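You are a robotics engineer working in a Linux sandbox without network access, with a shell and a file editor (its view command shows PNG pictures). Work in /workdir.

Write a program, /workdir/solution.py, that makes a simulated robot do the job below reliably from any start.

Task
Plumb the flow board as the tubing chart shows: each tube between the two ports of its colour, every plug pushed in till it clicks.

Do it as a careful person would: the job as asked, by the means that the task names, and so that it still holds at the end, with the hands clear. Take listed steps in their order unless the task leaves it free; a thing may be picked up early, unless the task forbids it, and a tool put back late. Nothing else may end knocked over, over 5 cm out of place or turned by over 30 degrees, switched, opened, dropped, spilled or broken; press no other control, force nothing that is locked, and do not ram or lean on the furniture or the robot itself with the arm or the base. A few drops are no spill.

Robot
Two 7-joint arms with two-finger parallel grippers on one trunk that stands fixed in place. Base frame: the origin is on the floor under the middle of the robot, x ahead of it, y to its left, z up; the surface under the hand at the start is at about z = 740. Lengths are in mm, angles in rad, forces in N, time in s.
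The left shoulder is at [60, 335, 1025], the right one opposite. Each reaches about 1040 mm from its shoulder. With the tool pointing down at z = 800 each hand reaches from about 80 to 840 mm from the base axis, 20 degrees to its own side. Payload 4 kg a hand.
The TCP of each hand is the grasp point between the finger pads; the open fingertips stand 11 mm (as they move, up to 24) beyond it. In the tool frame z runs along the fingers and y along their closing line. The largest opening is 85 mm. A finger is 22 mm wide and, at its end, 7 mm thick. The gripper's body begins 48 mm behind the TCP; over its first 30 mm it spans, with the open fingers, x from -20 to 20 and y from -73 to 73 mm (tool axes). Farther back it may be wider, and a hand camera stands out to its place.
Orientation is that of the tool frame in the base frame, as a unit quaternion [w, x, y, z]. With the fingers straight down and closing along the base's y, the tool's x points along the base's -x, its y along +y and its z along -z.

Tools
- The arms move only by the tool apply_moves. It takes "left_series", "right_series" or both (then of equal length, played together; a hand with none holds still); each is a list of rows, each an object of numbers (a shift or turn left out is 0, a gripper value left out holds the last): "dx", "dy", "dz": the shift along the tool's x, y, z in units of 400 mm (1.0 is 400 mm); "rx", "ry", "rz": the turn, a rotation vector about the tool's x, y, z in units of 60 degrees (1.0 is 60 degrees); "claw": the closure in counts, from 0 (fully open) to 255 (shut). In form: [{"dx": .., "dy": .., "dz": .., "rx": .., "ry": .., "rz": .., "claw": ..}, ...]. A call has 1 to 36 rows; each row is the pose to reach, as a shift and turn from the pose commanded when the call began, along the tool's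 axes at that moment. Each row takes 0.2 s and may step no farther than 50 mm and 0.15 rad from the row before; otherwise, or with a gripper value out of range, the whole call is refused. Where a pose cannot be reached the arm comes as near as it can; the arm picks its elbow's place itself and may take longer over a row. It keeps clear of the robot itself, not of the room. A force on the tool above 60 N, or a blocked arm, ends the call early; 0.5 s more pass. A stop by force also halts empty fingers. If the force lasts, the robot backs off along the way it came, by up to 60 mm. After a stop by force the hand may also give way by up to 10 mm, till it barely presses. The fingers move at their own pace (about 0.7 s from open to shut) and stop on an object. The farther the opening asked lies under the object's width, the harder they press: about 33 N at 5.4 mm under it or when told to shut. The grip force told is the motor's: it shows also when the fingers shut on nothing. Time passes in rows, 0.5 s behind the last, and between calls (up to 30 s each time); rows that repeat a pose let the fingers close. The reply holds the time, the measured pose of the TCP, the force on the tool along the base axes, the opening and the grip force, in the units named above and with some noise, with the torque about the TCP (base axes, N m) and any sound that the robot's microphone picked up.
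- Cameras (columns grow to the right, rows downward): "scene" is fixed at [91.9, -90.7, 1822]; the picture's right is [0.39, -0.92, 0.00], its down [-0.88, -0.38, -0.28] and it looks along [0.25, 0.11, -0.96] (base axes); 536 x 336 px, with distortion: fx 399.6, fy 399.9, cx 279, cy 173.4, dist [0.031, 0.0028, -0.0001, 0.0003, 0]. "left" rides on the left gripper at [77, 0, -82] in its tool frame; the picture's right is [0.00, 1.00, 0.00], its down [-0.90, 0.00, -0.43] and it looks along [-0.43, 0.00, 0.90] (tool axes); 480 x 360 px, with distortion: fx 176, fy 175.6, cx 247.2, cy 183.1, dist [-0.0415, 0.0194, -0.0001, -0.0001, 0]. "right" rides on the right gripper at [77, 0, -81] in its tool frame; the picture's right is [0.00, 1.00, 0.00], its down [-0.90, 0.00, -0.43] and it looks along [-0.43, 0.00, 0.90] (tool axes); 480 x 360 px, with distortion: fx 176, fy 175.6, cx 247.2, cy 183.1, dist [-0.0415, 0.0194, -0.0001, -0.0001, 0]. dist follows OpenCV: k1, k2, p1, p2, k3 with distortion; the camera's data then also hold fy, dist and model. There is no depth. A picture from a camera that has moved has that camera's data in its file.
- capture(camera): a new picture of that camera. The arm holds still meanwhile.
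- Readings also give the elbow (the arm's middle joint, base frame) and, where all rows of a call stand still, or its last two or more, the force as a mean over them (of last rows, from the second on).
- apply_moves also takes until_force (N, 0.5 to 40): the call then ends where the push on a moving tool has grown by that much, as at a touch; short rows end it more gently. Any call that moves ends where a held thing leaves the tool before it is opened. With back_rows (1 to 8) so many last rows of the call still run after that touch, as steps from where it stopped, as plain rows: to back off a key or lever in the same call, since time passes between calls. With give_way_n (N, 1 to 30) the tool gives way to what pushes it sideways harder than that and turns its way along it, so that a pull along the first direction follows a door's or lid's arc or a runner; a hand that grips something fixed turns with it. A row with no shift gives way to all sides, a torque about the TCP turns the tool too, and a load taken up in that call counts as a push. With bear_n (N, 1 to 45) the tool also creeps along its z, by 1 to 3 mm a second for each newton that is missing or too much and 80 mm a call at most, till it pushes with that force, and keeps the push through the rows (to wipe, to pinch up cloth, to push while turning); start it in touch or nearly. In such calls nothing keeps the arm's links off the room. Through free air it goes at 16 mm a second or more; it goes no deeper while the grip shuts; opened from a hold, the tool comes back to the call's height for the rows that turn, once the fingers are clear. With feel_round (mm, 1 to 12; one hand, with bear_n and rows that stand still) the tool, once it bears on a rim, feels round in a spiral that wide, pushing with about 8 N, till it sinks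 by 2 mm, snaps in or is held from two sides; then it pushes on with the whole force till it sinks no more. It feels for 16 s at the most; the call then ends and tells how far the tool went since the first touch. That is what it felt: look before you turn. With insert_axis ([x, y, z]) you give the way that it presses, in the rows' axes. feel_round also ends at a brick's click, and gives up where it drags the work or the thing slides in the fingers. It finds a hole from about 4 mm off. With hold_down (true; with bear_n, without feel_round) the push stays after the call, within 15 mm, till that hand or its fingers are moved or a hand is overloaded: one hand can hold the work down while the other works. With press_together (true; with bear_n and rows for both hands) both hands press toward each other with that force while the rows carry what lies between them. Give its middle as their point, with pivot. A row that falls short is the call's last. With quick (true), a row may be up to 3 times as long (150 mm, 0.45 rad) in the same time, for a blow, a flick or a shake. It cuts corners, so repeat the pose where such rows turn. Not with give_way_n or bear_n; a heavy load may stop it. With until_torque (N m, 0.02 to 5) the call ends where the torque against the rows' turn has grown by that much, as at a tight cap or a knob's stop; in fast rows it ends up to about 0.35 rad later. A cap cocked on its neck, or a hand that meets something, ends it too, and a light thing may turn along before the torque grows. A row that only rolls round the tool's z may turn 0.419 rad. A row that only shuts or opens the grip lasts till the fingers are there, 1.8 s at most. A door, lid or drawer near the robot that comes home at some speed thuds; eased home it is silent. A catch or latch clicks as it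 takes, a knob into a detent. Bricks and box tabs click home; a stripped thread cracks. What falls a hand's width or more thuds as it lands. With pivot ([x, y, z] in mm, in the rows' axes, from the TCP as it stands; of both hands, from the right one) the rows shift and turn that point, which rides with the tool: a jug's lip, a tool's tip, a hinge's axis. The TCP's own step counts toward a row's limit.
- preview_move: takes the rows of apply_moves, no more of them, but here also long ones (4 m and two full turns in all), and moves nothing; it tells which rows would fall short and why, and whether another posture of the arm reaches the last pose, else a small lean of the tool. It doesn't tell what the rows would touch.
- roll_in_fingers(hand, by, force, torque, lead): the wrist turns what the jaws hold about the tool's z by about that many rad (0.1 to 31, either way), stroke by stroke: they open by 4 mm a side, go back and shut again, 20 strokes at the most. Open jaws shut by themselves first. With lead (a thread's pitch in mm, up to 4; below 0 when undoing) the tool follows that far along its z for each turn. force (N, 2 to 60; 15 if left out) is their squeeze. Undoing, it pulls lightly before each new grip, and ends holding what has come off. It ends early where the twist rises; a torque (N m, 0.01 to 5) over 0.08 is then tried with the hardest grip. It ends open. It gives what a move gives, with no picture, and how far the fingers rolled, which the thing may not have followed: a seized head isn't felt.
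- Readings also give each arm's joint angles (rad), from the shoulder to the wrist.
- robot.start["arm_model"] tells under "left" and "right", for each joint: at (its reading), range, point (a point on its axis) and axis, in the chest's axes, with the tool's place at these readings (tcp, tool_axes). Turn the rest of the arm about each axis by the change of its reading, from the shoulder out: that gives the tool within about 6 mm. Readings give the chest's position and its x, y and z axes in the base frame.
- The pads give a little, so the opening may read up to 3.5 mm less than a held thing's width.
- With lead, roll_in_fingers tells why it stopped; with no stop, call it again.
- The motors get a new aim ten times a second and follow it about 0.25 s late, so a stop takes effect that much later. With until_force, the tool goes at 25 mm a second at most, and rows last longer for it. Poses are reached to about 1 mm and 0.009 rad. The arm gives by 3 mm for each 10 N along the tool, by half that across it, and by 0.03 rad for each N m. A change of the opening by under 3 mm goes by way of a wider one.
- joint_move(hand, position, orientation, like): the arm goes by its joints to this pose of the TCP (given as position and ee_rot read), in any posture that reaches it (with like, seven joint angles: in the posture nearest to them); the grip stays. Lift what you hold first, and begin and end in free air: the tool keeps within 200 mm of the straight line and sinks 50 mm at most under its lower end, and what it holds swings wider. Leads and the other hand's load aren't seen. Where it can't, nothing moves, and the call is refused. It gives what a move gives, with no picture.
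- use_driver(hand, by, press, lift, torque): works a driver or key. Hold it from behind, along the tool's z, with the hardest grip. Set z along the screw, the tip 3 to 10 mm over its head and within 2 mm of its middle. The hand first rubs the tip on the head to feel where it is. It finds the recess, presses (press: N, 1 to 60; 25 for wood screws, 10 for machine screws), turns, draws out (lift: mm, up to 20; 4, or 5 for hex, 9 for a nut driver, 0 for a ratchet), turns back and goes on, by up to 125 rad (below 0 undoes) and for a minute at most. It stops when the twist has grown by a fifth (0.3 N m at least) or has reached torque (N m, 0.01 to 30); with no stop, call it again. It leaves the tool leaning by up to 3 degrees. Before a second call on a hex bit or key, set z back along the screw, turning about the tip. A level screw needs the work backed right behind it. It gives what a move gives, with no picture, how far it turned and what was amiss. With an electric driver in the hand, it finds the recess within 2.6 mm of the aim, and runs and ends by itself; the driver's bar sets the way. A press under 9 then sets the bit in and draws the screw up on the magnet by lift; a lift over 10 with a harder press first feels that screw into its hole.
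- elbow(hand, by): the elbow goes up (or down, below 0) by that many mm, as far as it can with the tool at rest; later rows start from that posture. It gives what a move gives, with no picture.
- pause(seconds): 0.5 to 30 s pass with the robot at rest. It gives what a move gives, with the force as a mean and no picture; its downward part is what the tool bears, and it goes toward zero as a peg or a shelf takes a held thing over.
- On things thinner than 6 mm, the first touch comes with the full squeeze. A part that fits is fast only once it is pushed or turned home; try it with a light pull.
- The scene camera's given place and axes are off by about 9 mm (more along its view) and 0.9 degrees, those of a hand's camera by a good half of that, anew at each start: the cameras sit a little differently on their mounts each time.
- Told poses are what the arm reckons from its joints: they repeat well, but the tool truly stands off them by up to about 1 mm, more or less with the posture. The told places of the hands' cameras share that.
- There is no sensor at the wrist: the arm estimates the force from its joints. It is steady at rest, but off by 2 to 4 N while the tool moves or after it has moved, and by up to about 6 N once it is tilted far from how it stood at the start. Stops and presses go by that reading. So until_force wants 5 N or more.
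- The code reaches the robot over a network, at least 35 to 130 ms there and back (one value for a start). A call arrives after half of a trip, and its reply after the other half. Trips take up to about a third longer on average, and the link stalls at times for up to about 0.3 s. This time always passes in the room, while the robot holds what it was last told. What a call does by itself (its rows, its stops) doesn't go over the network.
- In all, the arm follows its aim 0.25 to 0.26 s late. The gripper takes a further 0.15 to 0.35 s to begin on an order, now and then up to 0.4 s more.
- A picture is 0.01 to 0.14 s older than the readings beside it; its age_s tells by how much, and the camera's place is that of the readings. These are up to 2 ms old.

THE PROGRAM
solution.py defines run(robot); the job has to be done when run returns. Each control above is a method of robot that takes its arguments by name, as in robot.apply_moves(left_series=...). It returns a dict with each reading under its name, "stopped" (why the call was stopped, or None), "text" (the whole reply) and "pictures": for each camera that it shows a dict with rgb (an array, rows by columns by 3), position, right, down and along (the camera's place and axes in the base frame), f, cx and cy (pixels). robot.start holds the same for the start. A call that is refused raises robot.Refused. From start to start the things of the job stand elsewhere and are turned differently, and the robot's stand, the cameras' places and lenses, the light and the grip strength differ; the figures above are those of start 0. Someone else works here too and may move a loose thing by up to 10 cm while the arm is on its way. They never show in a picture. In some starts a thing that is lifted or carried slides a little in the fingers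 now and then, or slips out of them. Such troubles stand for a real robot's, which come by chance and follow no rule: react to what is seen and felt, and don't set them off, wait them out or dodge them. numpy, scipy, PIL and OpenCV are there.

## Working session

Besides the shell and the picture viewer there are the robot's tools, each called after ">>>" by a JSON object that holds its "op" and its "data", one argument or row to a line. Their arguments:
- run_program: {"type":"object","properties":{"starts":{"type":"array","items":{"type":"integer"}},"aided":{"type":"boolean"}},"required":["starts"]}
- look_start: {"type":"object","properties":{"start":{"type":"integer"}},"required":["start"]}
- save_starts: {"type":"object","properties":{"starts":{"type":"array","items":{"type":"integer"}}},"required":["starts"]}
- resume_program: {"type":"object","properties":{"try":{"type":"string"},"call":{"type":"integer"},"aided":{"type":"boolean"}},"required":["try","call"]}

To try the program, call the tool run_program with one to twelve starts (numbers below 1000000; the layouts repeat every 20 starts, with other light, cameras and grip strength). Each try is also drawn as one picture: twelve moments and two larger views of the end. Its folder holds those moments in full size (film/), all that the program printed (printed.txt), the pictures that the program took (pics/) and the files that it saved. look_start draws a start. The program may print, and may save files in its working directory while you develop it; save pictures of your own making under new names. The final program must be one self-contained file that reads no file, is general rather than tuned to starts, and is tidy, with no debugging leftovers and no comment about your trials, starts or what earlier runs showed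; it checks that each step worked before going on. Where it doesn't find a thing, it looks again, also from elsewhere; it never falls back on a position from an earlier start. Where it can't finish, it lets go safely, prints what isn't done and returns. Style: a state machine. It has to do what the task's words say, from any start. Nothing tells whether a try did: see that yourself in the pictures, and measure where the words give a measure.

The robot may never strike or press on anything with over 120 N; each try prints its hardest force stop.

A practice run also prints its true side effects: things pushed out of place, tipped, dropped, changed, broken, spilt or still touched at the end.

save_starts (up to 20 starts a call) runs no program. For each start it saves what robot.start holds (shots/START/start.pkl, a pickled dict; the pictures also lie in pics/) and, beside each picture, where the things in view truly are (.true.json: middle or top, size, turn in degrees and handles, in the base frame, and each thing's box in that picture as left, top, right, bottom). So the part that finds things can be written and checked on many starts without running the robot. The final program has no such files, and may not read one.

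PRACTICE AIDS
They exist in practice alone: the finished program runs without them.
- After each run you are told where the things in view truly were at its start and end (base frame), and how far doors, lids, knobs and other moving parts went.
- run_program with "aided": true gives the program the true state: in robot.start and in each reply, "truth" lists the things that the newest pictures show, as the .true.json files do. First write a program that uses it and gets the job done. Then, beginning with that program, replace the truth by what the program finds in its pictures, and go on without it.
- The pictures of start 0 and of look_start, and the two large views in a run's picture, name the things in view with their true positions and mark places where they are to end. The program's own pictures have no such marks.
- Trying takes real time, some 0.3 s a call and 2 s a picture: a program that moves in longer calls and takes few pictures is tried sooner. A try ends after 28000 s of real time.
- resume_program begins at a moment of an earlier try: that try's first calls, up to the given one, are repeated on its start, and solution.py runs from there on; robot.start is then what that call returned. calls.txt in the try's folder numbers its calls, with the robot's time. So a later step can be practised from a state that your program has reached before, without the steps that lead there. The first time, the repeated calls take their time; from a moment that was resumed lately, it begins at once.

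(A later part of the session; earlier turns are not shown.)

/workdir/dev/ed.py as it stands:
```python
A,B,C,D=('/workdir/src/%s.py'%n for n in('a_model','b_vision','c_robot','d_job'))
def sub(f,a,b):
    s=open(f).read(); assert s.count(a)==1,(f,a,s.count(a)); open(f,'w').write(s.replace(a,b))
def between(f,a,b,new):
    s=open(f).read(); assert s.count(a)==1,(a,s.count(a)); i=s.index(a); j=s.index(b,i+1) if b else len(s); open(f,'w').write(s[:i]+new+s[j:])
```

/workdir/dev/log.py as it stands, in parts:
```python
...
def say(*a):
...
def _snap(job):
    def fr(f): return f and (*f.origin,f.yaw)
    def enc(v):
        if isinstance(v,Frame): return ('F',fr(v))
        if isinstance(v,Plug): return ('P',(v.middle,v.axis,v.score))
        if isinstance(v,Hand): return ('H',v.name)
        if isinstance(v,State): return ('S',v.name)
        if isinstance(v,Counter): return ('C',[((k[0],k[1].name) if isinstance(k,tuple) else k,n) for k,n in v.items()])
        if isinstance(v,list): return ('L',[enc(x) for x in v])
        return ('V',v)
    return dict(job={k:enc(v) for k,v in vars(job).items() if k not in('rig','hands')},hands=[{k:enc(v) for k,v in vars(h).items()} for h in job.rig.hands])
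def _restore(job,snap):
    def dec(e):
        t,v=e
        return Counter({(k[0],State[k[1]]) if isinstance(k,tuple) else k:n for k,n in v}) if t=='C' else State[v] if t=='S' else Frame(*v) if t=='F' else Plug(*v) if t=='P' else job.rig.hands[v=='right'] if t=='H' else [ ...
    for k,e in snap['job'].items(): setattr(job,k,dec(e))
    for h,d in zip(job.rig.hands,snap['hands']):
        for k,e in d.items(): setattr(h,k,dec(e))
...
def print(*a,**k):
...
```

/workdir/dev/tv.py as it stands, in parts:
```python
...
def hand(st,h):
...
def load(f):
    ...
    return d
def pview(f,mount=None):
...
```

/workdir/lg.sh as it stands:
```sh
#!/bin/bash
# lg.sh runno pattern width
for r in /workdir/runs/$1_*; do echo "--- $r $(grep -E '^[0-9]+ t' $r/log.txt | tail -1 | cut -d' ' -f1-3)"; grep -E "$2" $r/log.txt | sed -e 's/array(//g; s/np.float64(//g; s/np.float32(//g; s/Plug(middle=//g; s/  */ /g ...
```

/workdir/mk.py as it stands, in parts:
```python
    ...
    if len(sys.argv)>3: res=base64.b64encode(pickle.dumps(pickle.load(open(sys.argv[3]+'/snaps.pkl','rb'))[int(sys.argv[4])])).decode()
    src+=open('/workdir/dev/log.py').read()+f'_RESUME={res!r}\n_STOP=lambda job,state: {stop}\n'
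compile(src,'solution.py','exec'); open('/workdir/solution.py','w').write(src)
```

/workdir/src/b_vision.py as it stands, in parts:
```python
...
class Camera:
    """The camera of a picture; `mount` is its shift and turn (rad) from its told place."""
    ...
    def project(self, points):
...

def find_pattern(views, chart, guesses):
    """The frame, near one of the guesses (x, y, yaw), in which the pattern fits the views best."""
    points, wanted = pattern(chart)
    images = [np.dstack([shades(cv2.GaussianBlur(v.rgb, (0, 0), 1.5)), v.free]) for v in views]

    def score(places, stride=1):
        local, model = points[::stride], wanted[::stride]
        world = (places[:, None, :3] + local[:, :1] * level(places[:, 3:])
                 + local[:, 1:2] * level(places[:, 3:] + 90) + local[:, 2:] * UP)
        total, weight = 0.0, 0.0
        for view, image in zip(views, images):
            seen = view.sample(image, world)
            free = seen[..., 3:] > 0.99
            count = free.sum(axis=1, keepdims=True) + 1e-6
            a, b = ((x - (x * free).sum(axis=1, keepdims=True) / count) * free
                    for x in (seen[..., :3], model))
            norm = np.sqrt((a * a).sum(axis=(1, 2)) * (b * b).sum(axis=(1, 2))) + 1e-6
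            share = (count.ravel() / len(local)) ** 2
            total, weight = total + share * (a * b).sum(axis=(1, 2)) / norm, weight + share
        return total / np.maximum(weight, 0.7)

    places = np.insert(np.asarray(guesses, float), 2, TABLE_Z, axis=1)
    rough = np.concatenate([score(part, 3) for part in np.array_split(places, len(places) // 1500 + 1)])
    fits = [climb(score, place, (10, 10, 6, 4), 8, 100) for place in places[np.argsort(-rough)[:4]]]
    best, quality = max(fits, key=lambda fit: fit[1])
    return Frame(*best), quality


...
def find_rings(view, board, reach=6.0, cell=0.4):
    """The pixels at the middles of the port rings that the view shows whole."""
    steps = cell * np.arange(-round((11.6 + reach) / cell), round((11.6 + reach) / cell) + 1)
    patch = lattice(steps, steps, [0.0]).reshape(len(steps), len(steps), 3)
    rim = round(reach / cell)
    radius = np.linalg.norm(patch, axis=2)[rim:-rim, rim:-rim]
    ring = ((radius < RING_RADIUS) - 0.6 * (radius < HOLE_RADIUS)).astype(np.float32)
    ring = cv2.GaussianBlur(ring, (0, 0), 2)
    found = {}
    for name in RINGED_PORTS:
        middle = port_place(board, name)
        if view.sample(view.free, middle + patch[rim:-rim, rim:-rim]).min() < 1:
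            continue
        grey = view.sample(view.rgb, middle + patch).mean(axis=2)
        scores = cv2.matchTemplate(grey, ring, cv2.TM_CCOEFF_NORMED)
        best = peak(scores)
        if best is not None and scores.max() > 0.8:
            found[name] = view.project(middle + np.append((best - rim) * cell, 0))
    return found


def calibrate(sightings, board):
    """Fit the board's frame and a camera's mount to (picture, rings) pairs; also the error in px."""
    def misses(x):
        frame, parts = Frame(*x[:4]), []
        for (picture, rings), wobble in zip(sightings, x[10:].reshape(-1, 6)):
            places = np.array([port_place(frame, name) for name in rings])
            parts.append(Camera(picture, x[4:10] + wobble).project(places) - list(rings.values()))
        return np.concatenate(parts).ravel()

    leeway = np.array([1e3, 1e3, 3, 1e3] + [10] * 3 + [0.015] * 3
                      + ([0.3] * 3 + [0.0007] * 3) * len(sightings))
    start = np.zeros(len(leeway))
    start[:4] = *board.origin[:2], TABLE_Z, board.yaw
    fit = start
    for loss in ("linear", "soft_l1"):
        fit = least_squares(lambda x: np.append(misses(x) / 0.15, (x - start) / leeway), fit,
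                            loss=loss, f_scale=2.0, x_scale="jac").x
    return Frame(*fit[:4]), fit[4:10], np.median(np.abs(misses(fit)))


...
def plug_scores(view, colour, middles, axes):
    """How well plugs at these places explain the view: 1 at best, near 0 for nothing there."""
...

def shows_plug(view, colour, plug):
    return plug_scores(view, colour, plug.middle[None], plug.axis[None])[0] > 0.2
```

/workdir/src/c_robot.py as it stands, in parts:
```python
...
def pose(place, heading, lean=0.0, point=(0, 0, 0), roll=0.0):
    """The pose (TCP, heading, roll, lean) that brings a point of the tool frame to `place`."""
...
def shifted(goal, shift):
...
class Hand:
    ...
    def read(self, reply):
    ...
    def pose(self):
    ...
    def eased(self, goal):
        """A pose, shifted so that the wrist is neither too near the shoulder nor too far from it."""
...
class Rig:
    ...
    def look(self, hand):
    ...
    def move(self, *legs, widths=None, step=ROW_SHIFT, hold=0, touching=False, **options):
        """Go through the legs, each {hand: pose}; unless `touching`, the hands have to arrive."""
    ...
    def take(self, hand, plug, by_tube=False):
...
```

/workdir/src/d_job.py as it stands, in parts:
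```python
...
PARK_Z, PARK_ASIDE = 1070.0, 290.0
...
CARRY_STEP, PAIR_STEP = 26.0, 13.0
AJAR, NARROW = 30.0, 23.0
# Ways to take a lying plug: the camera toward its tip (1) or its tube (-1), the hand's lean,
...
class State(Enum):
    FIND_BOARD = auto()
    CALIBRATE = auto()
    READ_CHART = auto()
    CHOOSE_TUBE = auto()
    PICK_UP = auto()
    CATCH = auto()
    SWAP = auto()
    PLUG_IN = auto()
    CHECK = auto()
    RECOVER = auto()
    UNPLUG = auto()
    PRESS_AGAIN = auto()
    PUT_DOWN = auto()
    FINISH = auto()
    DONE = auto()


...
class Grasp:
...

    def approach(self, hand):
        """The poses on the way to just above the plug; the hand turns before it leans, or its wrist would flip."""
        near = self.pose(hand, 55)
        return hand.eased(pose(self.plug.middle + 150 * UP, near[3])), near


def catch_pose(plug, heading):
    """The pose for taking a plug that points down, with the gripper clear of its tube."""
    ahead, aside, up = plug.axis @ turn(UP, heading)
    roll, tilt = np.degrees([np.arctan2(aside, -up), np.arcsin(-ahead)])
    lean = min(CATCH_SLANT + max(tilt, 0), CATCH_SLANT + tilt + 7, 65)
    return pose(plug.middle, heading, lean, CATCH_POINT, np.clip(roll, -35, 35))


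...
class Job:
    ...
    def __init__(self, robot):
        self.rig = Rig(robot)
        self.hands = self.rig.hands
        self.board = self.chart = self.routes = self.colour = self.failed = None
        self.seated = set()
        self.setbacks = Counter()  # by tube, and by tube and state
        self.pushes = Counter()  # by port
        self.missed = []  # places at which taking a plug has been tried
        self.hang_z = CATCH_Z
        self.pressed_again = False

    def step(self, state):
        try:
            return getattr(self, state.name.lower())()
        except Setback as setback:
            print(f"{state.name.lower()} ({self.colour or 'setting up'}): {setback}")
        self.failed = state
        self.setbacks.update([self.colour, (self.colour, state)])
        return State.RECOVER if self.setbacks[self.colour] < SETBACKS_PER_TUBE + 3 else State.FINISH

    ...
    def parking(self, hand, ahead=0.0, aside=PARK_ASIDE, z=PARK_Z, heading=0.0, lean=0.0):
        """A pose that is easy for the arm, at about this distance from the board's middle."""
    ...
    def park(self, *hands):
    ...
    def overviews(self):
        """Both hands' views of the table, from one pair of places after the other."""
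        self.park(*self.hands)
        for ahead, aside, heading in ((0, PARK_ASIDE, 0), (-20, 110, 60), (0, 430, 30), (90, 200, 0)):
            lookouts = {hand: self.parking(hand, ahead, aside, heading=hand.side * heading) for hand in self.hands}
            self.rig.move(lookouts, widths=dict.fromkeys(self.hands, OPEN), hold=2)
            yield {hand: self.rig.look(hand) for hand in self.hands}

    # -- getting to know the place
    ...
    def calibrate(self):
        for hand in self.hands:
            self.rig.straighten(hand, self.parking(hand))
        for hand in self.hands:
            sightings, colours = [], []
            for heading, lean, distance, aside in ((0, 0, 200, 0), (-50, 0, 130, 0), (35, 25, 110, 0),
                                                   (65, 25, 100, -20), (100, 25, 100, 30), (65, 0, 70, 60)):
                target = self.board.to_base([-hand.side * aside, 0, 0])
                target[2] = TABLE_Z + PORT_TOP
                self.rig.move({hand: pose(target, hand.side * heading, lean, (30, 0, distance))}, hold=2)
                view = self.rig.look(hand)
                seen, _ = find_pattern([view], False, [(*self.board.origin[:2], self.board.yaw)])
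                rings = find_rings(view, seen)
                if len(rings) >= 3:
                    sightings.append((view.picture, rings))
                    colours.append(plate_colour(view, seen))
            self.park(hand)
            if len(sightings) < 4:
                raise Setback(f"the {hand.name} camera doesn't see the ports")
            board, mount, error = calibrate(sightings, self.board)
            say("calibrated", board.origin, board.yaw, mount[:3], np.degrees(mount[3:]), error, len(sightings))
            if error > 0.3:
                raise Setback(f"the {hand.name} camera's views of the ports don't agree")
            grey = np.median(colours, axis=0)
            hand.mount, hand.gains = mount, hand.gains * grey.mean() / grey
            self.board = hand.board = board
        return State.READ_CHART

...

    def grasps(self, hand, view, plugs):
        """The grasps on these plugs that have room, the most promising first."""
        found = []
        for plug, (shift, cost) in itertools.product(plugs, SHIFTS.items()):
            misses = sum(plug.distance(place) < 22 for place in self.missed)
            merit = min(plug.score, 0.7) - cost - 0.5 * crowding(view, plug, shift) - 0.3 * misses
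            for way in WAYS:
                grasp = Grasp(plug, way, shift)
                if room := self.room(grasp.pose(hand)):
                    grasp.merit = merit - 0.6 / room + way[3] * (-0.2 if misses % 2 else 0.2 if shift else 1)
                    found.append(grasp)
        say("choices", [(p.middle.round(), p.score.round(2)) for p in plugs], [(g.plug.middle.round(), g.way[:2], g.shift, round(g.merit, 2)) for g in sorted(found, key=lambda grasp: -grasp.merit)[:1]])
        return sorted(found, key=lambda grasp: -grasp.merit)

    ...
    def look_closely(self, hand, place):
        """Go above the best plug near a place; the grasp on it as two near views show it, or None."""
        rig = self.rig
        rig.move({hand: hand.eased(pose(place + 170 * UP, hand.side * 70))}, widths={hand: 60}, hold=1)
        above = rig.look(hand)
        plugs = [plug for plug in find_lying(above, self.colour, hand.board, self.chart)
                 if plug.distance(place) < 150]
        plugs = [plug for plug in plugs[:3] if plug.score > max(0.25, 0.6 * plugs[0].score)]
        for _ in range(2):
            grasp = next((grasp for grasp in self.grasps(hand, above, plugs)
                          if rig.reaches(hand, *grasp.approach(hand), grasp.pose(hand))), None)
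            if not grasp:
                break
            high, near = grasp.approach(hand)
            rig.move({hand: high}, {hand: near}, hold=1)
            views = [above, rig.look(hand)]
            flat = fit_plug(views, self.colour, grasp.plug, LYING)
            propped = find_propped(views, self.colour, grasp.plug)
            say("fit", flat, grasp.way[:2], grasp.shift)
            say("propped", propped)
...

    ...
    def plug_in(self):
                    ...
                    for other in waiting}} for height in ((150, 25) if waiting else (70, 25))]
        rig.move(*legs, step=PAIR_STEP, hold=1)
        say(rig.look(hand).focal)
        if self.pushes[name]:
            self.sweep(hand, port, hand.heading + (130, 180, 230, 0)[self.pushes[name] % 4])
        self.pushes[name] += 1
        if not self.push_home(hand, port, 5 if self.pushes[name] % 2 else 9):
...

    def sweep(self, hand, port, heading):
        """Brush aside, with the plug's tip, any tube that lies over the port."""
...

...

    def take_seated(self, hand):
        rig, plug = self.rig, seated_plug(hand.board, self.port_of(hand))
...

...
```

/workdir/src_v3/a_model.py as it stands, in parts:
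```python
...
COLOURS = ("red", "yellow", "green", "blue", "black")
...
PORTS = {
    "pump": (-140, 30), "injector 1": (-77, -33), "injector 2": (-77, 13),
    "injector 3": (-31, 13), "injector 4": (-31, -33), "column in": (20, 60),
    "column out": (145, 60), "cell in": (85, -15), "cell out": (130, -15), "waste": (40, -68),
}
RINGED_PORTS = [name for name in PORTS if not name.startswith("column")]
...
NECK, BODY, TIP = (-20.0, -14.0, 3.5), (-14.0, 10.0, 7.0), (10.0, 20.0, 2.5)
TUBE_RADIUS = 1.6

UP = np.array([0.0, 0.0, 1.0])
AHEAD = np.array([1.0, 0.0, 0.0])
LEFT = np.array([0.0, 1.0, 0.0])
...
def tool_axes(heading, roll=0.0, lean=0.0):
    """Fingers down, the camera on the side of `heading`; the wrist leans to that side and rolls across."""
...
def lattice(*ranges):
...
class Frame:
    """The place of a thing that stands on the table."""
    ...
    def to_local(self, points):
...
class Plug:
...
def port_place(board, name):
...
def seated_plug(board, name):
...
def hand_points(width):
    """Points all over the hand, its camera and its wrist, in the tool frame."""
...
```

```bash
cd /workdir && cat > dev/evboard.py <<'E'
exec(open('dev/tv.py').read())
from multiprocessing import Pool
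def one(f):
    d=pickle.load(open(f,'rb'))
    if 'scene' in f or d['step'] not in('PLUG_IN','PICK_UP','CHECK','CATCH'): return None
    v=pview(f); z=v.hand[0][2]
    kind='hover' if d['step']=='PLUG_IN' and z>835 else 'park' if abs(z-1070)<5 and v.hand[2]>80 else 'caught' if d['step']=='CATCH' and v.hand[2]<16 else None
    if not kind: return None
    t0=time.time(); b=v.board
    s,q=find_pattern([v],False,[(*b.origin[:2],b.yaw)])
    P=np.array([port_place(b,n) for n in PORTS]); Q=np.array([port_place(s,n) for n in PORTS])
    px=np.linalg.norm(v.project(P)-v.project(Q),axis=1)*np.linalg.norm(P-v.position,axis=1)/v.focal
    rings=find_rings(v,b)
    e=[np.linalg.norm(p-v.project(port_place(b,n)))*np.linalg.norm(port_place(b,n)-v.position)/v.focal for n,p in rings.items()]
    return f,kind,d['colour'],q,px.mean(),np.linalg.norm(P-Q,axis=1).max(),len(rings),max(e or [0]),time.time()-t0
cv2.setNumThreads(1)
R=[r for r in Pool(2).map(one,[f for no in sys.argv[1:] for f in sorted(glob.glob(f'runs/{no}_*/c*.pkl')) if '024_start14' not in f]) if r]
for k in('hover','park','caught'):
  for c in COLOURS:
    x=np.array([r[3:] for r in R if r[1]==k and r[2]==c]); print(k,c,len(x),'q',np.percentile(x[:,0],[0,50]),'ray err',np.percentile(x[:,1],[50,100]),'3d',np.percentile(x[:,2],[50,100]),'rings',np.percentile(x[:,3],[0,50]),'ring err',np.percentile(x[:,4],[50,100]),'t %.2f'%x[:,5].mean())
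E
OMP_NUM_THREADS=1 python dev/evboard.py 024
```

```text
hover red 22 q [0.14 0.27] ray err [ 27.33 567.07] 3d [28.12 37.37] rings [1. 1.] ring err [0.33 0.89] t 0.04
hover yellow 22 q [0.36 0.4 ] ray err [ 38.19 267.13] 3d [19.87 80.01] rings [2. 3.] ring err [0.36 0.77] t 0.04
hover green 22 q [0.21 0.33] ray err [ 11.51 328.17] 3d [18.54 23.61] rings [1. 1.] ring err [0.47 1.12] t 0.04
hover blue 22 q [0.39 0.5 ] ray err [16.11 54.59] 3d [20.08 30.76] rings [2. 3.] ring err [0.4  0.68] t 0.04
hover black 22 q [0.25 0.37] ray err [ 19.59 122.81] 3d [13.7  31.39] rings [2. 3.] ring err [0.62 1.36] t 0.04
park red 44 q [0.47 0.6 ] ray err [ 3.56 19.74] 3d [ 5.38 21.73] rings [0.  0.5] ring err [0.17 4.56] t 0.04
park yellow 24 q [0.62 0.7 ] ray err [2.54 6.31] 3d [4.95 8.75] rings [3. 4.] ring err [1.11 5.24] t 0.04
park green 22 q [0.71 0.75] ray err [3.14 6.39] 3d [4.74 7.6 ] rings [5. 6.] ring err [1.31 4.31] t 0.04
park blue 22 q [0.69 0.73] ray err [3.06 5.98] 3d [ 5.41 11.14] rings [5. 5.] ring err [1.09 3.68] t 0.04
park black 22 q [0.71 0.77] ray err [3.36 6.01] 3d [4.14 7.97] rings [7. 7.] ring err [1.41 4.71] t 0.04
caught red 13 q [0.06 0.18] ray err [ 53.33 931.29] 3d [13.72 27.57] rings [0. 0.] ring err [0.   1.31] t 0.04
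caught yellow 12 q [0.07 0.19] ray err [ 47.13 215.76] 3d [13.94 20.49] rings [0. 0.] ring err [0.   1.41] t 0.04
caught green 11 q [0.05 0.27] ray err [  82.76 1065.59] 3d [15.34 27.81] rings [1. 4.] ring err [0.65 1.22] t 0.04
caught blue 11 q [0.07 0.2 ] ray err [ 44.4  438.84] 3d [15.35 26.41] rings [0. 0.] ring err [0.   0.93] t 0.04
caught black 15 q [0.05 0.25] ray err [ 95.96 665.87] 3d [12.78 37.  ] rings [0. 3.] ring err [0.6  1.26] t 0.04
```

```bash
cd /workdir && cp -r src src_v4 && python - <<'E'
exec(open('dev/ed.py').read())
sub(B,'''def find_pattern(views, chart, guesses):''','''def find_pattern(views, chart, guesses, z_leeway=6.0):''')
sub(B,'''(10, 10, 6, 4), 8, 100)''','''(10, 10, z_leeway, 4), 8, 100)''')
E
cat > dev/evboard2.py <<'E'
exec(open('dev/tv.py').read())
from multiprocessing import Pool
import os
def one(f):
    if 'left' not in f: return
    n=int(f[-12:-9]); g=f[:-12]+'%03d_right.pkl'%(n+1)
    if not os.path.exists(g): return
    d=pickle.load(open(f,'rb'))
    if d['step'] not in('PICK_UP','CHECK'): return None
    vs=[pview(f),pview(g)]
    t0=time.time(); b=vs[0].board
    G=lattice(np.arange(-110,111,20),np.arange(-110,111,20),np.arange(-25,31,10))+(*b.origin[:2],b.yaw)
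    out=[]
    for use in (vs,vs[:1],vs[1:]):
        s,q=find_pattern(use,False,G,0.0)
        P=np.array([port_place(b,n) for n in PORTS]); Q=np.array([port_place(s,n) for n in PORTS])
        out+=[q,np.linalg.norm(P-Q,axis=1).max()]
        if use is vs: e=(*b.to_local(s.origin)[:2],s.yaw-b.yaw)
    return f,d['step'],d['colour'],*out,*e,time.time()-t0
cv2.setNumThreads(1)
R=[r for r in Pool(2).map(one,[f for no in sys.argv[1:] for f in sorted(glob.glob(f'runs/{no}_*/c*.pkl')) if '024_start14' not in f]) if r]
for k in('PICK_UP','CHECK'):
  for c in COLOURS:
    x=np.array([r[3:] for r in R if r[1]==k and r[2]==c])
    if len(x): print(k,c,len(x),*[('q',np.percentile(x[:,i],[0,50]),'3d',np.percentile(x[:,i+1],[50,100])) for i in (0,2,4)],x[:,6:9].mean(axis=0),x[:,6:9].std(axis=0),'t %.2f'%x[:,-1].mean())
E
OMP_NUM_THREADS=1 python dev/evboard2.py 022 024 | sed 's/array//g'
```

```text
PICK_UP red 22 ('q', ([0.56, 0.63]), '3d', ([2.4 , 5.41])) ('q', ([0.57, 0.64]), '3d', ([2.53, 5.95])) ('q', ([0.53, 0.62]), '3d', ([3.5 , 7.34])) [ 1.49 -0.98  0.16] [1.08 1.36 0.3 ] t 0.56
PICK_UP yellow 28 ('q', ([0.63, 0.68]), '3d', ([2.78, 4.7 ])) ('q', ([0.61, 0.69]), '3d', ([3.24, 5.34])) ('q', ([0.62, 0.69]), '3d', ([3.89, 7.83])) [ 0.91 -1.52  0.12] [0.87 1.52 0.37] t 0.57
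PICK_UP green 23 ('q', ([0.68, 0.74]), '3d', ([3.77, 7.72])) ('q', ([0.67, 0.73]), '3d', ([3.86, 7.66])) ('q', ([0.7 , 0.76]), '3d', ([5.27, 7.05])) [ 1.01 -1.65 -0.03] [0.69 1.95 0.64] t 0.57
PICK_UP blue 23 ('q', ([0.67, 0.72]), '3d', ([2.32, 6.  ])) ('q', ([0.67, 0.72]), '3d', ([3.3 , 4.82])) ('q', ([0.68, 0.73]), '3d', ([4.64, 9.27])) [ 0.53 -1.21  0.11] [0.72 1.73 0.43] t 0.57
PICK_UP black 24 ('q', ([0.68, 0.76]), '3d', ([4.06, 5.47])) ('q', ([0.67, 0.74]), '3d', ([3.35, 4.76])) ('q', ([0.71, 0.78]), '3d', ([5.02, 6.72])) [ 1.29 -2.12 -0.15] [0.55 1.54 0.43] t 0.58
CHECK red 22 ('q', ([0.47, 0.54]), '3d', ([2.96, 5.17])) ('q', ([0.47, 0.57]), '3d', ([2.72, 6.11])) ('q', ([0.38, 0.54]), '3d', ([4.56, 9.89])) [ 1.76 -0.59  0.25] [1.32 1.25 0.29] t 0.57
```

```bash
cd /workdir && cat > dev/evring.py <<'E'
exec(open('dev/tv.py').read())
from multiprocessing import Pool
def one(f):
    d=pickle.load(open(f,'rb'))
    if 'scene' in f or d['step']!='PLUG_IN': return None
    v=pview(f)
    if not d['plug']: return
    tip=v.hand[0]+v.hand[1]@Plug(*d['plug']).tip; b=v.board
    if tip[2]<800: return
    name=min(PORTS,key=lambda n:np.linalg.norm(port_place(b,n)-tip))
    rings=find_rings(v,b,reach=14)
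    def back(p,n):
        P=port_place(b,n); return least_squares(lambda x: v.project(P+[*x,0])-p,[0,0]).x
    return f,name,{n:back(p,n) for n,p in rings.items()}
cv2.setNumThreads(1)
R=[r for r in Pool(2).map(one,[f for no in sys.argv[1:] for f in sorted(glob.glob(f'runs/{no}_*/c*.pkl')) if '024_start14' not in f]) if r]
for n in PORTS:
    x=[r for r in R if r[1]==n]; print(n,len(x))
    for m in PORTS:
        e=np.array([r[2][m] for r in x if m in r[2]])
        if len(e): print('    ',m,len(e),e.mean(axis=0),e.std(axis=0),np.linalg.norm(e,axis=1).max().round(1))
    if n in RINGED_PORTS: print('     unseen',[r[0][5:-4] for r in x if n not in r[2]])
E
OMP_NUM_THREADS=1 python dev/evring.py 021 022 024
python - <<'E'
import pickle,glob
for r in sorted(glob.glob('/workdir/runs/024_*')):
    f=sorted(glob.glob(r+'/c*.pkl'))[-1]; d=pickle.load(open(f,'rb'))
    print(r[-8:],[(t['name'][:-5],t['foot_top_z'][1]) for t in d['state']['truth'] if t['name'].endswith('tube')])
print([t for t in d['state']['truth'] if t['name'].endswith('tube')][0])
E
```

```text
pump 30
     pump 30 [-0.14 -0.06] [0.33 0.31] 1.0
     unseen []
injector 1 32
     pump 10 [0.1 0. ] [0.27 0.65] 1.4
     injector 1 27 [ 0.1  -0.06] [0.3  0.34] 1.0
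     unseen ['022_start3/c357_right', '022_start32/c360_right', '022_start6/c349_right', '022_start6/c368_right', '024_start23/c301_right']
injector 2 30
     pump 30 [-0.07 -0.05] [0.24 0.26] 0.8
     injector 1 30 [-0.04  0.02] [0.26 0.36] 1.3
     injector 2 28 [-0.18  0.11] [0.31 0.41] 1.1
     unseen ['021_start9/c302_left', '024_start34/c271_left']
injector 3 35
     pump 27 [ 0.1  -0.33] [0.31 0.57] 1.5
     injector 1 34 [ 0.07 -0.02] [0.27 0.44] 1.1
     injector 2 33 [ 0.04 -0.11] [0.25 0.39] 1.2
     injector 3 34 [ 0.02 -0.09] [0.26 0.33] 1.1
     unseen ['021_start4/c326_right']
injector 4 35
     injector 1 35 [ 0.01 -0.09] [0.21 0.31] 0.9
     injector 2 35 [ 0.12 -0.1 ] [0.23 0.34] 1.0
     injector 3 30 [ 0.11 -0.15] [0.24 0.41] 1.1
     injector 4 35 [ 0.01 -0.19] [0.22 0.38] 1.0
     unseen []
column in 36
     injector 1 8 [-0.12  0.23] [0.45 0.54] 1.7
     injector 2 1 [ 0.08 -0.37] [0. 0.] 0.4
     injector 3 36 [-0.01  0.12] [0.3  0.45] 1.1
     injector 4 35 [-0.2   0.24] [0.35 0.55] 1.5
column out 35
     pump 2 [ 0.59 -1.52] [0.17 0.62] 2.2
     cell in 33 [-0.14  0.31] [0.33 0.58] 2.5
cell in 35
     cell in 35 [ 0.3  -0.14] [0.33 0.49] 1.3
     unseen []
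cell out 38
     pump 10 [ 0.14 -0.31] [0.31 1.64] 3.0
     injector 1 1 [ 0.24 -0.72] [0. 0.] 0.8
     injector 2 22 [ 0.21 -0.13] [0.38 1.12] 2.5
     injector 3 33 [ 0.14 -0.25] [0.39 1.09] 2.9
     cell in 37 [-0.04  0.17] [0.31 0.45] 1.7
     cell out 38 [-0.03  0.11] [0.31 0.36] 1.4
     unseen []
waste 41
     injector 3 8 [0.18 0.09] [0.38 0.48] 1.2
     injector 4 39 [ 0.21 -0.12] [0.2  0.36] 1.0
     cell in 41 [ 0.27 -0.19] [0.23 0.66] 1.8
     unseen ['021_start0/c079_left', '021_start1/c093_left', '021_start11/c080_left', '021_start14/c080_left', '021_start16/c078_left', '021_start16/c099_left', '021_start16/c159_left', '021_start2/c096_left', '021_start2/c117_left', '021_start2/c178_left', '021_start3/c077_left', '021_start4/c144_left', '021_start6/c080_left', '021_start7/c078_left', '021_start8/c085_left', '021_start9/c076_left', '022_start10/c078_left', '022_start13/c077_left', '022_start14/c081_left', '022_start15/c080_left', '022_start16/c076_left', '022_start16/c097_left', '022_start16/c159_left', '022_start17/c079_left', '022_start18/c077_left', '022_start19/c082_left', '022_start25/c096_left', '022_start3/c127_left', '022_start32/c078_left', '022_start6/c079_left', '024_start13/c077_left', '024_start20/c097_left', '024_start21/c122_left', '024_start22/c078_left', '024_start23/c090_left', '024_start24/c093_left', '024_start26/c077_left', '024_start27/c078_left', '024_start33/c077_left', '024_start34/c078_left', '024_start35/c080_left']Traceback (most recent call last):
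  File "<stdin>", line 4, in <module>
KeyError: 'foot_top_z'
```

```bash
cd /workdir && python - <<'E'
import pickle,glob
for r in sorted(glob.glob('/workdir/runs/024_*')):
    f=sorted(glob.glob(r+'/c*.pkl'))[-1]; d=pickle.load(open(f,'rb'))
print([t for t in d['state']['truth'] if t['name'].endswith('tube')][0])
E
grep -c "heard: pop\|pop" runs/02[0-4]_*/log.txt | grep -v ":0"
```

```text
{'name': 'red tube', 'centre': [325.0, 181.0, 879.0], 'corners': [[289.0, 145.0, 837.0], [292.0, 131.0, 814.0], [359.0, 190.0, 813.0], [343.0, 216.0, 919.0]], 'top_z': 936.0}
runs/021_start16/log.txt:1
runs/021_start2/log.txt:1
runs/022_start16/log.txt:1
runs/024_start14/log.txt:1
```

View /workdir/runs/024_start23/film.png

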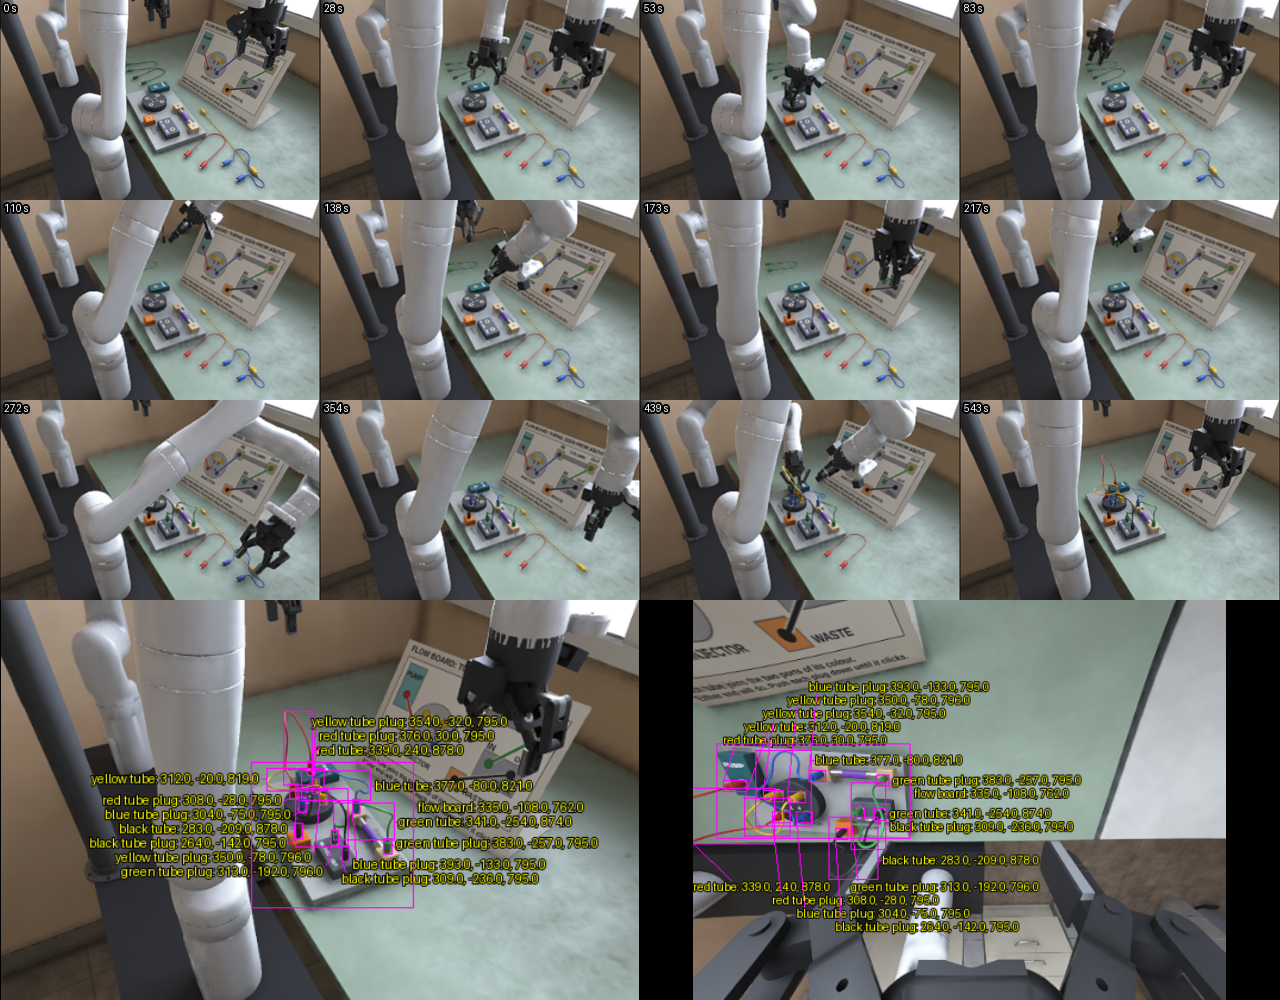

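```bash
cd /workdir && cat > dev/loops.py <<'E'
exec(open('dev/tv.py').read())
P={c:[] for c in COLOURS}
for no in sys.argv[1:]:
  for r in sorted(glob.glob(f'runs/{no}_*')):
    for f in sorted(glob.glob(r+'/c*_right.pkl')):
        d=pickle.load(open(f,'rb'))
        if d['step'] not in('PICK_UP','CHECK') or abs(d['state']['right_position'][2]-1070)>5: continue
        b=Frame(*d['board'])
        for t in d['state'].get('truth',[]):
            if t['name'].endswith('tube') and t.get('top_z',0)>800:
                P[t['name'][:-5]].append(np.vstack([b.to_local(np.array(t['corners'])),[0,0,t['top_z']-740]]))
im=np.full((700,1400,3),255,np.uint8)
col=dict(red=(0,0,255),yellow=(0,200,200),green=(0,160,0),blue=(255,0,0),black=(0,0,0))
cv2.rectangle(im,(350-175,300-98),(350+175,300+98),(128,128,128))
for c,L in P.items():
    for x in L:
        for p in x[:-1]:
            cv2.circle(im,(int(350+p[0]),int(300-p[1])),2,col[c],-1); cv2.circle(im,(int(1050+p[0]),int(400-p[2])),2,col[c],-1)
    A=np.vstack([x[:-1] for x in L]); print(c,len(L),A.min(axis=0),A.max(axis=0),max(x[-1,2] for x in L))
cv2.imwrite('v/a.png',im[80:560])
E
python dev/loops.py 021 022 024
```

```text
red 30 [-193.23  -97.65   27.66] [-42.96  98.15 179.16] 199.0
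yellow 63 [-149.77  -95.55    7.12] [460.95 106.76 181.88] 186.0
green 148 [ 46.39 -65.1   42.49] [222.03 100.11 179.6 ] 194.0
blue 112 [-106.35  -84.54   23.88] [ 85.14 106.84 169.74] 170.0
black 184 [   9.71 -138.3    25.31] [175.06  54.07 180.47] 197.0
```

View /workdir/v/a.png

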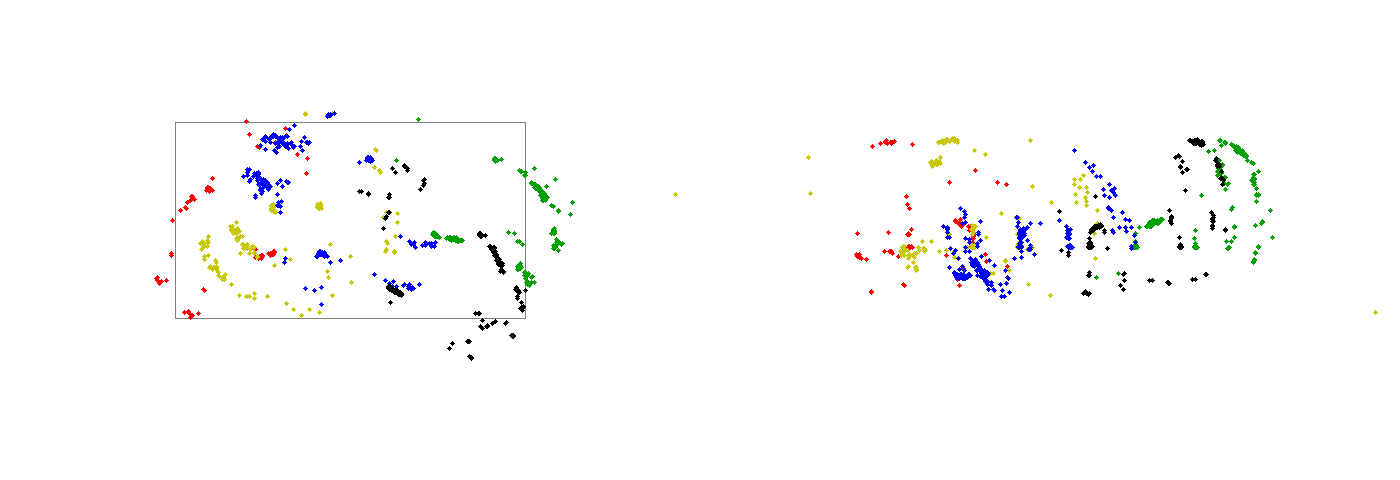

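```bash
cd /workdir && diff -r src src_v4; ls runs | tail -3
```

```text
diff -r src/b_vision.py src_v4/b_vision.py
120c120
< def find_pattern(views, chart, guesses, z_leeway=6.0):
---
> def find_pattern(views, chart, guesses):
143c143
<     fits = [climb(score, place, (10, 10, z_leeway, 4), 8, 100) for place in places[np.argsort(-rough)[:4]]]
---
>     fits = [climb(score, place, (10, 10, 6, 4), 8, 100) for place in places[np.argsort(-rough)[:4]]]
024_start33
024_start34
024_start35
```

```bash
cd /workdir && python - <<'E'
exec(open('dev/ed.py').read())
sub(A,'''TUBE_RADIUS = 1.6
''','''TUBE_RADIUS = 1.6
LOOP_REACH = 135.0  # a seated tube stays this near to the point between the necks of its plugs
''')
sub(B,'''    """The pixels at the middles of the port rings that the view shows whole."""''','''    """The places at which the view shows whole port rings."""''')
sub(B,'''            found[name] = view.project(middle + np.append((best - rim) * cell, 0))
    return found
''','''            found[name] = middle + np.append((best - rim) * cell, 0)
    return found


def aligned(board, rings):
    """The board's frame, shifted and turned to where these rings are seen."""
    def frame(x):
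        return Frame(*(board.origin + (x[0], x[1], 0)), board.yaw + x[2])

    def misses(x):
        return np.append([port_place(frame(x), name) - place for name, place in rings.items()], 0.3 * x[2])

    return frame(least_squares(misses, np.zeros(3)).x)
''')
sub(B,'''    """Fit the board's frame and a camera's mount to (picture, rings) pairs; also the error in px."""''','''    """Fit the board's frame and a camera's mount to (view, rings) pairs; also the error in px."""''')
sub(B,'''        for (picture, rings), wobble in zip(sightings, x[10:].reshape(-1, 6)):
            places = np.array([port_place(frame, name) for name in rings])
            parts.append(Camera(picture, x[4:10] + wobble).project(places) - list(rings.values()))
''','''        for (view, rings), wobble in zip(sightings, x[10:].reshape(-1, 6)):
            places, seen = np.array([port_place(frame, name) for name in rings]), np.array([*rings.values()])
            parts.append(Camera(view.picture, x[4:10] + wobble).project(places) - view.project(seen))
''')
sub(B,'''def shows_plug(view, colour, plug):
    return plug_scores(view, colour, plug.middle[None], plug.axis[None])[0] > 0.2''','''def shows_plug(view, colour, plug):
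    """Whether the view shows such a plug within a few mm of its place."""
    places = plug.middle + lattice([-3, 0, 3], [-3, 0, 3], [0])
    return plug_scores(view, colour, places, np.tile(plug.axis, (len(places), 1))).max() > 0.2''')
sub(D,"sightings.append((view.picture, rings))","sightings.append((view, rings))")
sub(D,'''    RECOVER = auto()
''','''    RECOVER = auto()
    SEEK_BOARD = auto()
''')
between(D,'''
    def approach(self, hand):''','''

def catch_pose''','')
sub(D,'''        self.pressed_again = False
''','''        self.board_sought = self.pressed_again = False
''')
sub(D,"except Setback as setback:\n            print(f\"{state","except (Setback, ValueError, cv2.error) as setback:\n            print(f\"{state")
sub(D,'''            yield {hand: self.rig.look(hand) for hand in self.hands}
''','''            views = {hand: self.rig.look(hand) for hand in self.hands}
            if aside == PARK_ASIDE:
                self.follow_board(list(views.values()))
            yield views

    def follow_board(self, views):
        """Take up the board's new place if the views show that it has been moved."""
        guesses = lattice(np.arange(-110, 111, 20), np.arange(-110, 111, 20), np.arange(-25, 26, 10))
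        seen, quality = find_pattern(views, False, guesses + (*self.board.origin[:2], self.board.yaw), z_leeway=0)
        moved = max(np.linalg.norm(port_place(seen, name) - port_place(self.board, name)) for name in PORTS)
        say("follow", seen.origin, seen.yaw, quality, moved)
        if quality > 0.42 and moved > 12:
            print(f"The board has moved by up to {moved:.0f} mm.")
            for hand in self.hands:
                self.board = hand.board = Frame(*seen.origin[:2], hand.board.origin[2], seen.yaw)
''')
sub(D,'''    def grasps(self, hand, view, plugs):''','''    def among_loops(self, goal):
        """How many mm the hand reaches, in a pose, into the room that the seated tubes may take."""
        points = goal[:3] + hand_points(WIDE) @ tool_axes(*goal[3:]).T
        middles = [np.mean([seated_plug(self.board, name).middle for name in names], axis=0) - NECK[0] * UP
                   for names in self.routes.values() if self.seated.issuperset(names)]
        return max([0] + [LOOP_REACH - np.linalg.norm(points - middle, axis=1).min() for middle in middles])

    def cleared(self, hand, goal, way):
        """An easy pose, shifted along a way till the hand can hook no seated tube."""
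        while self.among_loops(hand.eased(goal)):
            goal = shifted(goal, 10 * way)
        return hand.eased(goal)

    def approach(self, hand, grasp):
        """The poses on the way to just above a plug; the hand turns before it leans, or its wrist would flip."""
        near = grasp.pose(hand, 55)
        return self.cleared(hand, pose(grasp.plug.middle + 150 * UP, near[3]), UP + hand.side * LEFT), near

    def grasps(self, hand, view, plugs):''')
sub(D,'''                    grasp.merit = merit - 0.6 / room + way[3] * (-0.2 if misses % 2 else 0.2 if shift else 1)
''','''                    bonus = way[3] * (-0.2 if misses % 2 else 0.2 if shift else 1)
                    grasp.merit = merit + bonus - 0.6 / room - 0.005 * self.among_loops(grasp.pose(hand))
''')
sub(D,'''        rig.move({hand: hand.eased(pose(place + 170 * UP, hand.side * 70))}, widths={hand: 60}, hold=1)''','''        rig.move({hand: self.cleared(hand, pose(place + 170 * UP, hand.side * 70), UP)}, widths={hand: WIDE}, hold=1)''')
sub(D,"*grasp.approach(hand)","*self.approach(hand, grasp)")
sub(D,"high, near = grasp.approach(hand)","high, near = self.approach(hand, grasp)\n            say(\"loops\", [round(self.among_loops(p)) for a, b in ((hand.pose, high), (high, near), (near, grasp.pose(hand))) for p in np.linspace(a, b, 4)[1:]])")
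sub(D,"AJAR, NARROW = 30.0, 23.0","WIDE, AJAR, NARROW = 60.0, 30.0, 23.0")
sub(D,'''        rig.move(*legs, step=PAIR_STEP, hold=1)
        say(rig.look(hand).focal)
''','''        rig.move(*legs, step=PAIR_STEP, hold=1)
        if not (self.sight_ports(hand, port) or self.board_sought):
            return State.SEEK_BOARD
        port, self.board_sought = port_place(hand.board, name), False
''')
sub(D,'''    def sweep(self, hand, port, heading):''','''    def sight_ports(self, hand, port):
        """Whether the hand sees a free port near this one; its frame of the board follows what it sees."""
        rings = {name: place for name, place in find_rings(self.rig.look(hand), hand.board, reach=14).items()
                 if name not in self.seated and np.linalg.norm(place - port) < 115}
        say("rings", {name: place - port_place(hand.board, name) for name, place in rings.items()})
        if rings and min(np.linalg.norm(place - port_place(hand.board, name)) for name, place in rings.items()) > 1.8:
            hand.board = aligned(hand.board, rings)
        return bool(rings)

    def sweep(self, hand, port, heading):''')
sub(D,'''    def take_seated(self, hand):''','''    def seek_board(self):
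        """Look for the board from above: with the empty hand, or with both while they hold the tube."""
        lookers = [hand for hand in self.hands if not hand.plug]
        if lookers:
            self.park(*lookers)
        else:
            lookers = self.hands
            self.rig.move({hand: shifted(hand.pose, 130 * UP) for hand in lookers},
                          {hand: self.parking(hand, 0, 90, heading=hand.side * 50) for hand in lookers},
                          step=PAIR_STEP, hold=1)
        self.follow_board([self.rig.look(hand) for hand in lookers])
        self.board_sought = True
        return State.PLUG_IN

    def take_seated(self, hand):''')
sub('dev/log.py',"    for h,d in zip(job.rig.hands,snap['hands']):","    job.rig.heard=Counter(snap.get('heard') or dict(snap=len(job.seated)))\n    for h,d in zip(job.rig.hands,snap['hands']):")
sub('dev/log.py',"return dict(job={","return dict(heard=dict(job.rig.heard),job={")
E
python mk.py dev "sum(v for k,v in job.setbacks.items() if not isinstance(k,tuple))>=9" runs/024_start14 300
```

```text
(no output)
```

>>> {"op": "resume_program", "data": {
  "try": "runs/024_start14",
  "call": 300,
  "aided": true
}}

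```text
start 14: the program ran to its end; ended at 661 s after 101 calls; force stops 0; side effects: none; picture: runs/025_start14/film.png
truly, at the start (base frame, mm): red tube middle [329.0, -314.0, 742.0]; red tube plug middle [243.0, -271.0, 747.0], turned 83.0 degrees; red tube plug middle [235.0, -336.0, 747.0], turned 83.0 degrees; yellow tube middle [498.0, -268.0, 743.0]; yellow tube plug middle [491.0, -110.0, 747.0], turned -3.0 degrees; yellow tube plug middle [504.0, -426.0, 747.0], turned -89.0 degrees; blue tube middle [491.0, -329.0, 744.0]; blue tube plug middle [397.0, -304.0, 747.0], turned -92.0 degrees; blue tube plug middle [402.0, -370.0, 747.0], turned -72.0 degrees; green tube middle [425.0, 362.0, 743.0]; green tube plug middle [328.0, 365.0, 747.0], turned 106.0 degrees; green tube plug middle [348.0, 302.0, 747.0], turned 106.0 degrees; black tube middle [400.0, 224.0, 743.0]; black tube plug middle [306.0, 249.0, 747.0], turned 93.0 degrees; black tube plug middle [311.0, 183.0, 747.0], turned 93.0 degrees; tubing chart middle [646.0, -66.0, 873.0], turned -92.0 degrees
truly, at the end (base frame, mm): red tube middle [365.0, 31.0, 879.0]; red tube plug middle [398.0, 39.0, 796.0], turned 95.0 degrees; red tube plug middle [324.0, -11.0, 795.0], turned -71.0 degrees; yellow tube middle [376.0, -85.0, 837.0]; yellow tube plug middle [369.0, -19.0, 796.0], turned -48.0 degrees; yellow tube plug middle [360.0, -65.0, 795.0], turned 31.0 degrees; blue tube middle [386.0, -58.0, 807.0]; blue tube plug middle [315.0, -56.0, 795.0], turned 75.0 degrees; blue tube plug middle [397.0, -124.0, 795.0], turned -80.0 degrees; green tube middle [330.0, -257.0, 857.0]; green tube plug middle [311.0, -174.0, 796.0], turned 64.0 degrees; green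 tube plug middle [373.0, -247.0, 795.0], turned 157.0 degrees; black tube middle [274.0, -188.0, 878.0]; black tube plug middle [267.0, -119.0, 795.0], turned 63.0 degrees; black tube plug middle [302.0, -218.0, 795.0], turned -103.0 degrees; flow board middle [342.0, -93.0, 762.0], turned -101.0 degrees
The board has moved by up to 58 mm.
check: no plug is to be seen in column out
All tubes are plumbed as the chart shows.
```

```bash
cd /workdir && ./lg.sh 025 "^==|^!!|follow|rings|pushed|held|felt" 220
```

```text
--- /workdir/runs/025_start14 401 t660.9 r671
== PLUG_IN red after call 300
 # rings {}
== SEEK_BOARD red after call 303
 # follow [341.98 -93.66 740. ] -100.38 0.62 57.63
!! The board has moved by up to 58 mm.
== PLUG_IN red after call 307
 # rings {'injector 1': [0.51, 1.8 , 0. ])}
 # pushed [ 0.03 -0.41 -10.13] 1
== PLUG_IN red after call 320
 # rings {'pump': [ 2.06, -0.36, 0. ])}
 # pushed [-1.66 -0.34 -8.41] 1
== CHOOSE_TUBE red after call 331
== CHECK red after call 331
 # follow [342.38 -95.67 740. ] -100.19 0.51 2.31
!! check: no plug is to be seen in column out
== CHOOSE_TUBE red after call 344
== UNPLUG green after call 344
== CATCH green after call 352
 # held [ 3.88, 0. , 20.08]), axis=[ 0.65, -0. , 0.76]), score=0.0) True
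== PLUG_IN green after call 365
 # rings {'cell in': [-1.9 , 0.69, 0. ])}
 # pushed [-0.08 -0.45 0.59] 0
377 t628.2 r626 moves | R [377.0, -258.2, 813.5] h-70 r0 l42 F[-1, 0, 2] w13.7 g35 q[-0.0, 0.8, 0.4, 2.0, -0.9, 1.2, -0.1] {'bear_n': 12, 'feel_round': 9} ['the right tool went since the first touch: [-0.4, -4.5, -10.0]'
 # felt [ 0.07 -2.99 -9.12]
 # pushed [ 0.07 -2.99 -9.12] 1
== PLUG_IN green after call 380
 # rings {'cell in': [-2.04, 0.99, 0. ])}
 # pushed [-1.03 -0.06 -9.02] 1
== CHOOSE_TUBE green after call 393
== CHECK green after call 393
 # follow [342.29 -95.36 740. ] -100.16 0.51 2.03
== FINISH green after call 397
!! All tubes are plumbed as the chart shows.
```

```bash
cd /workdir && python mk.py dev "sum(v for k,v in job.setbacks.items() if not isinstance(k,tuple))>=12"
```

```text
(no output)
```

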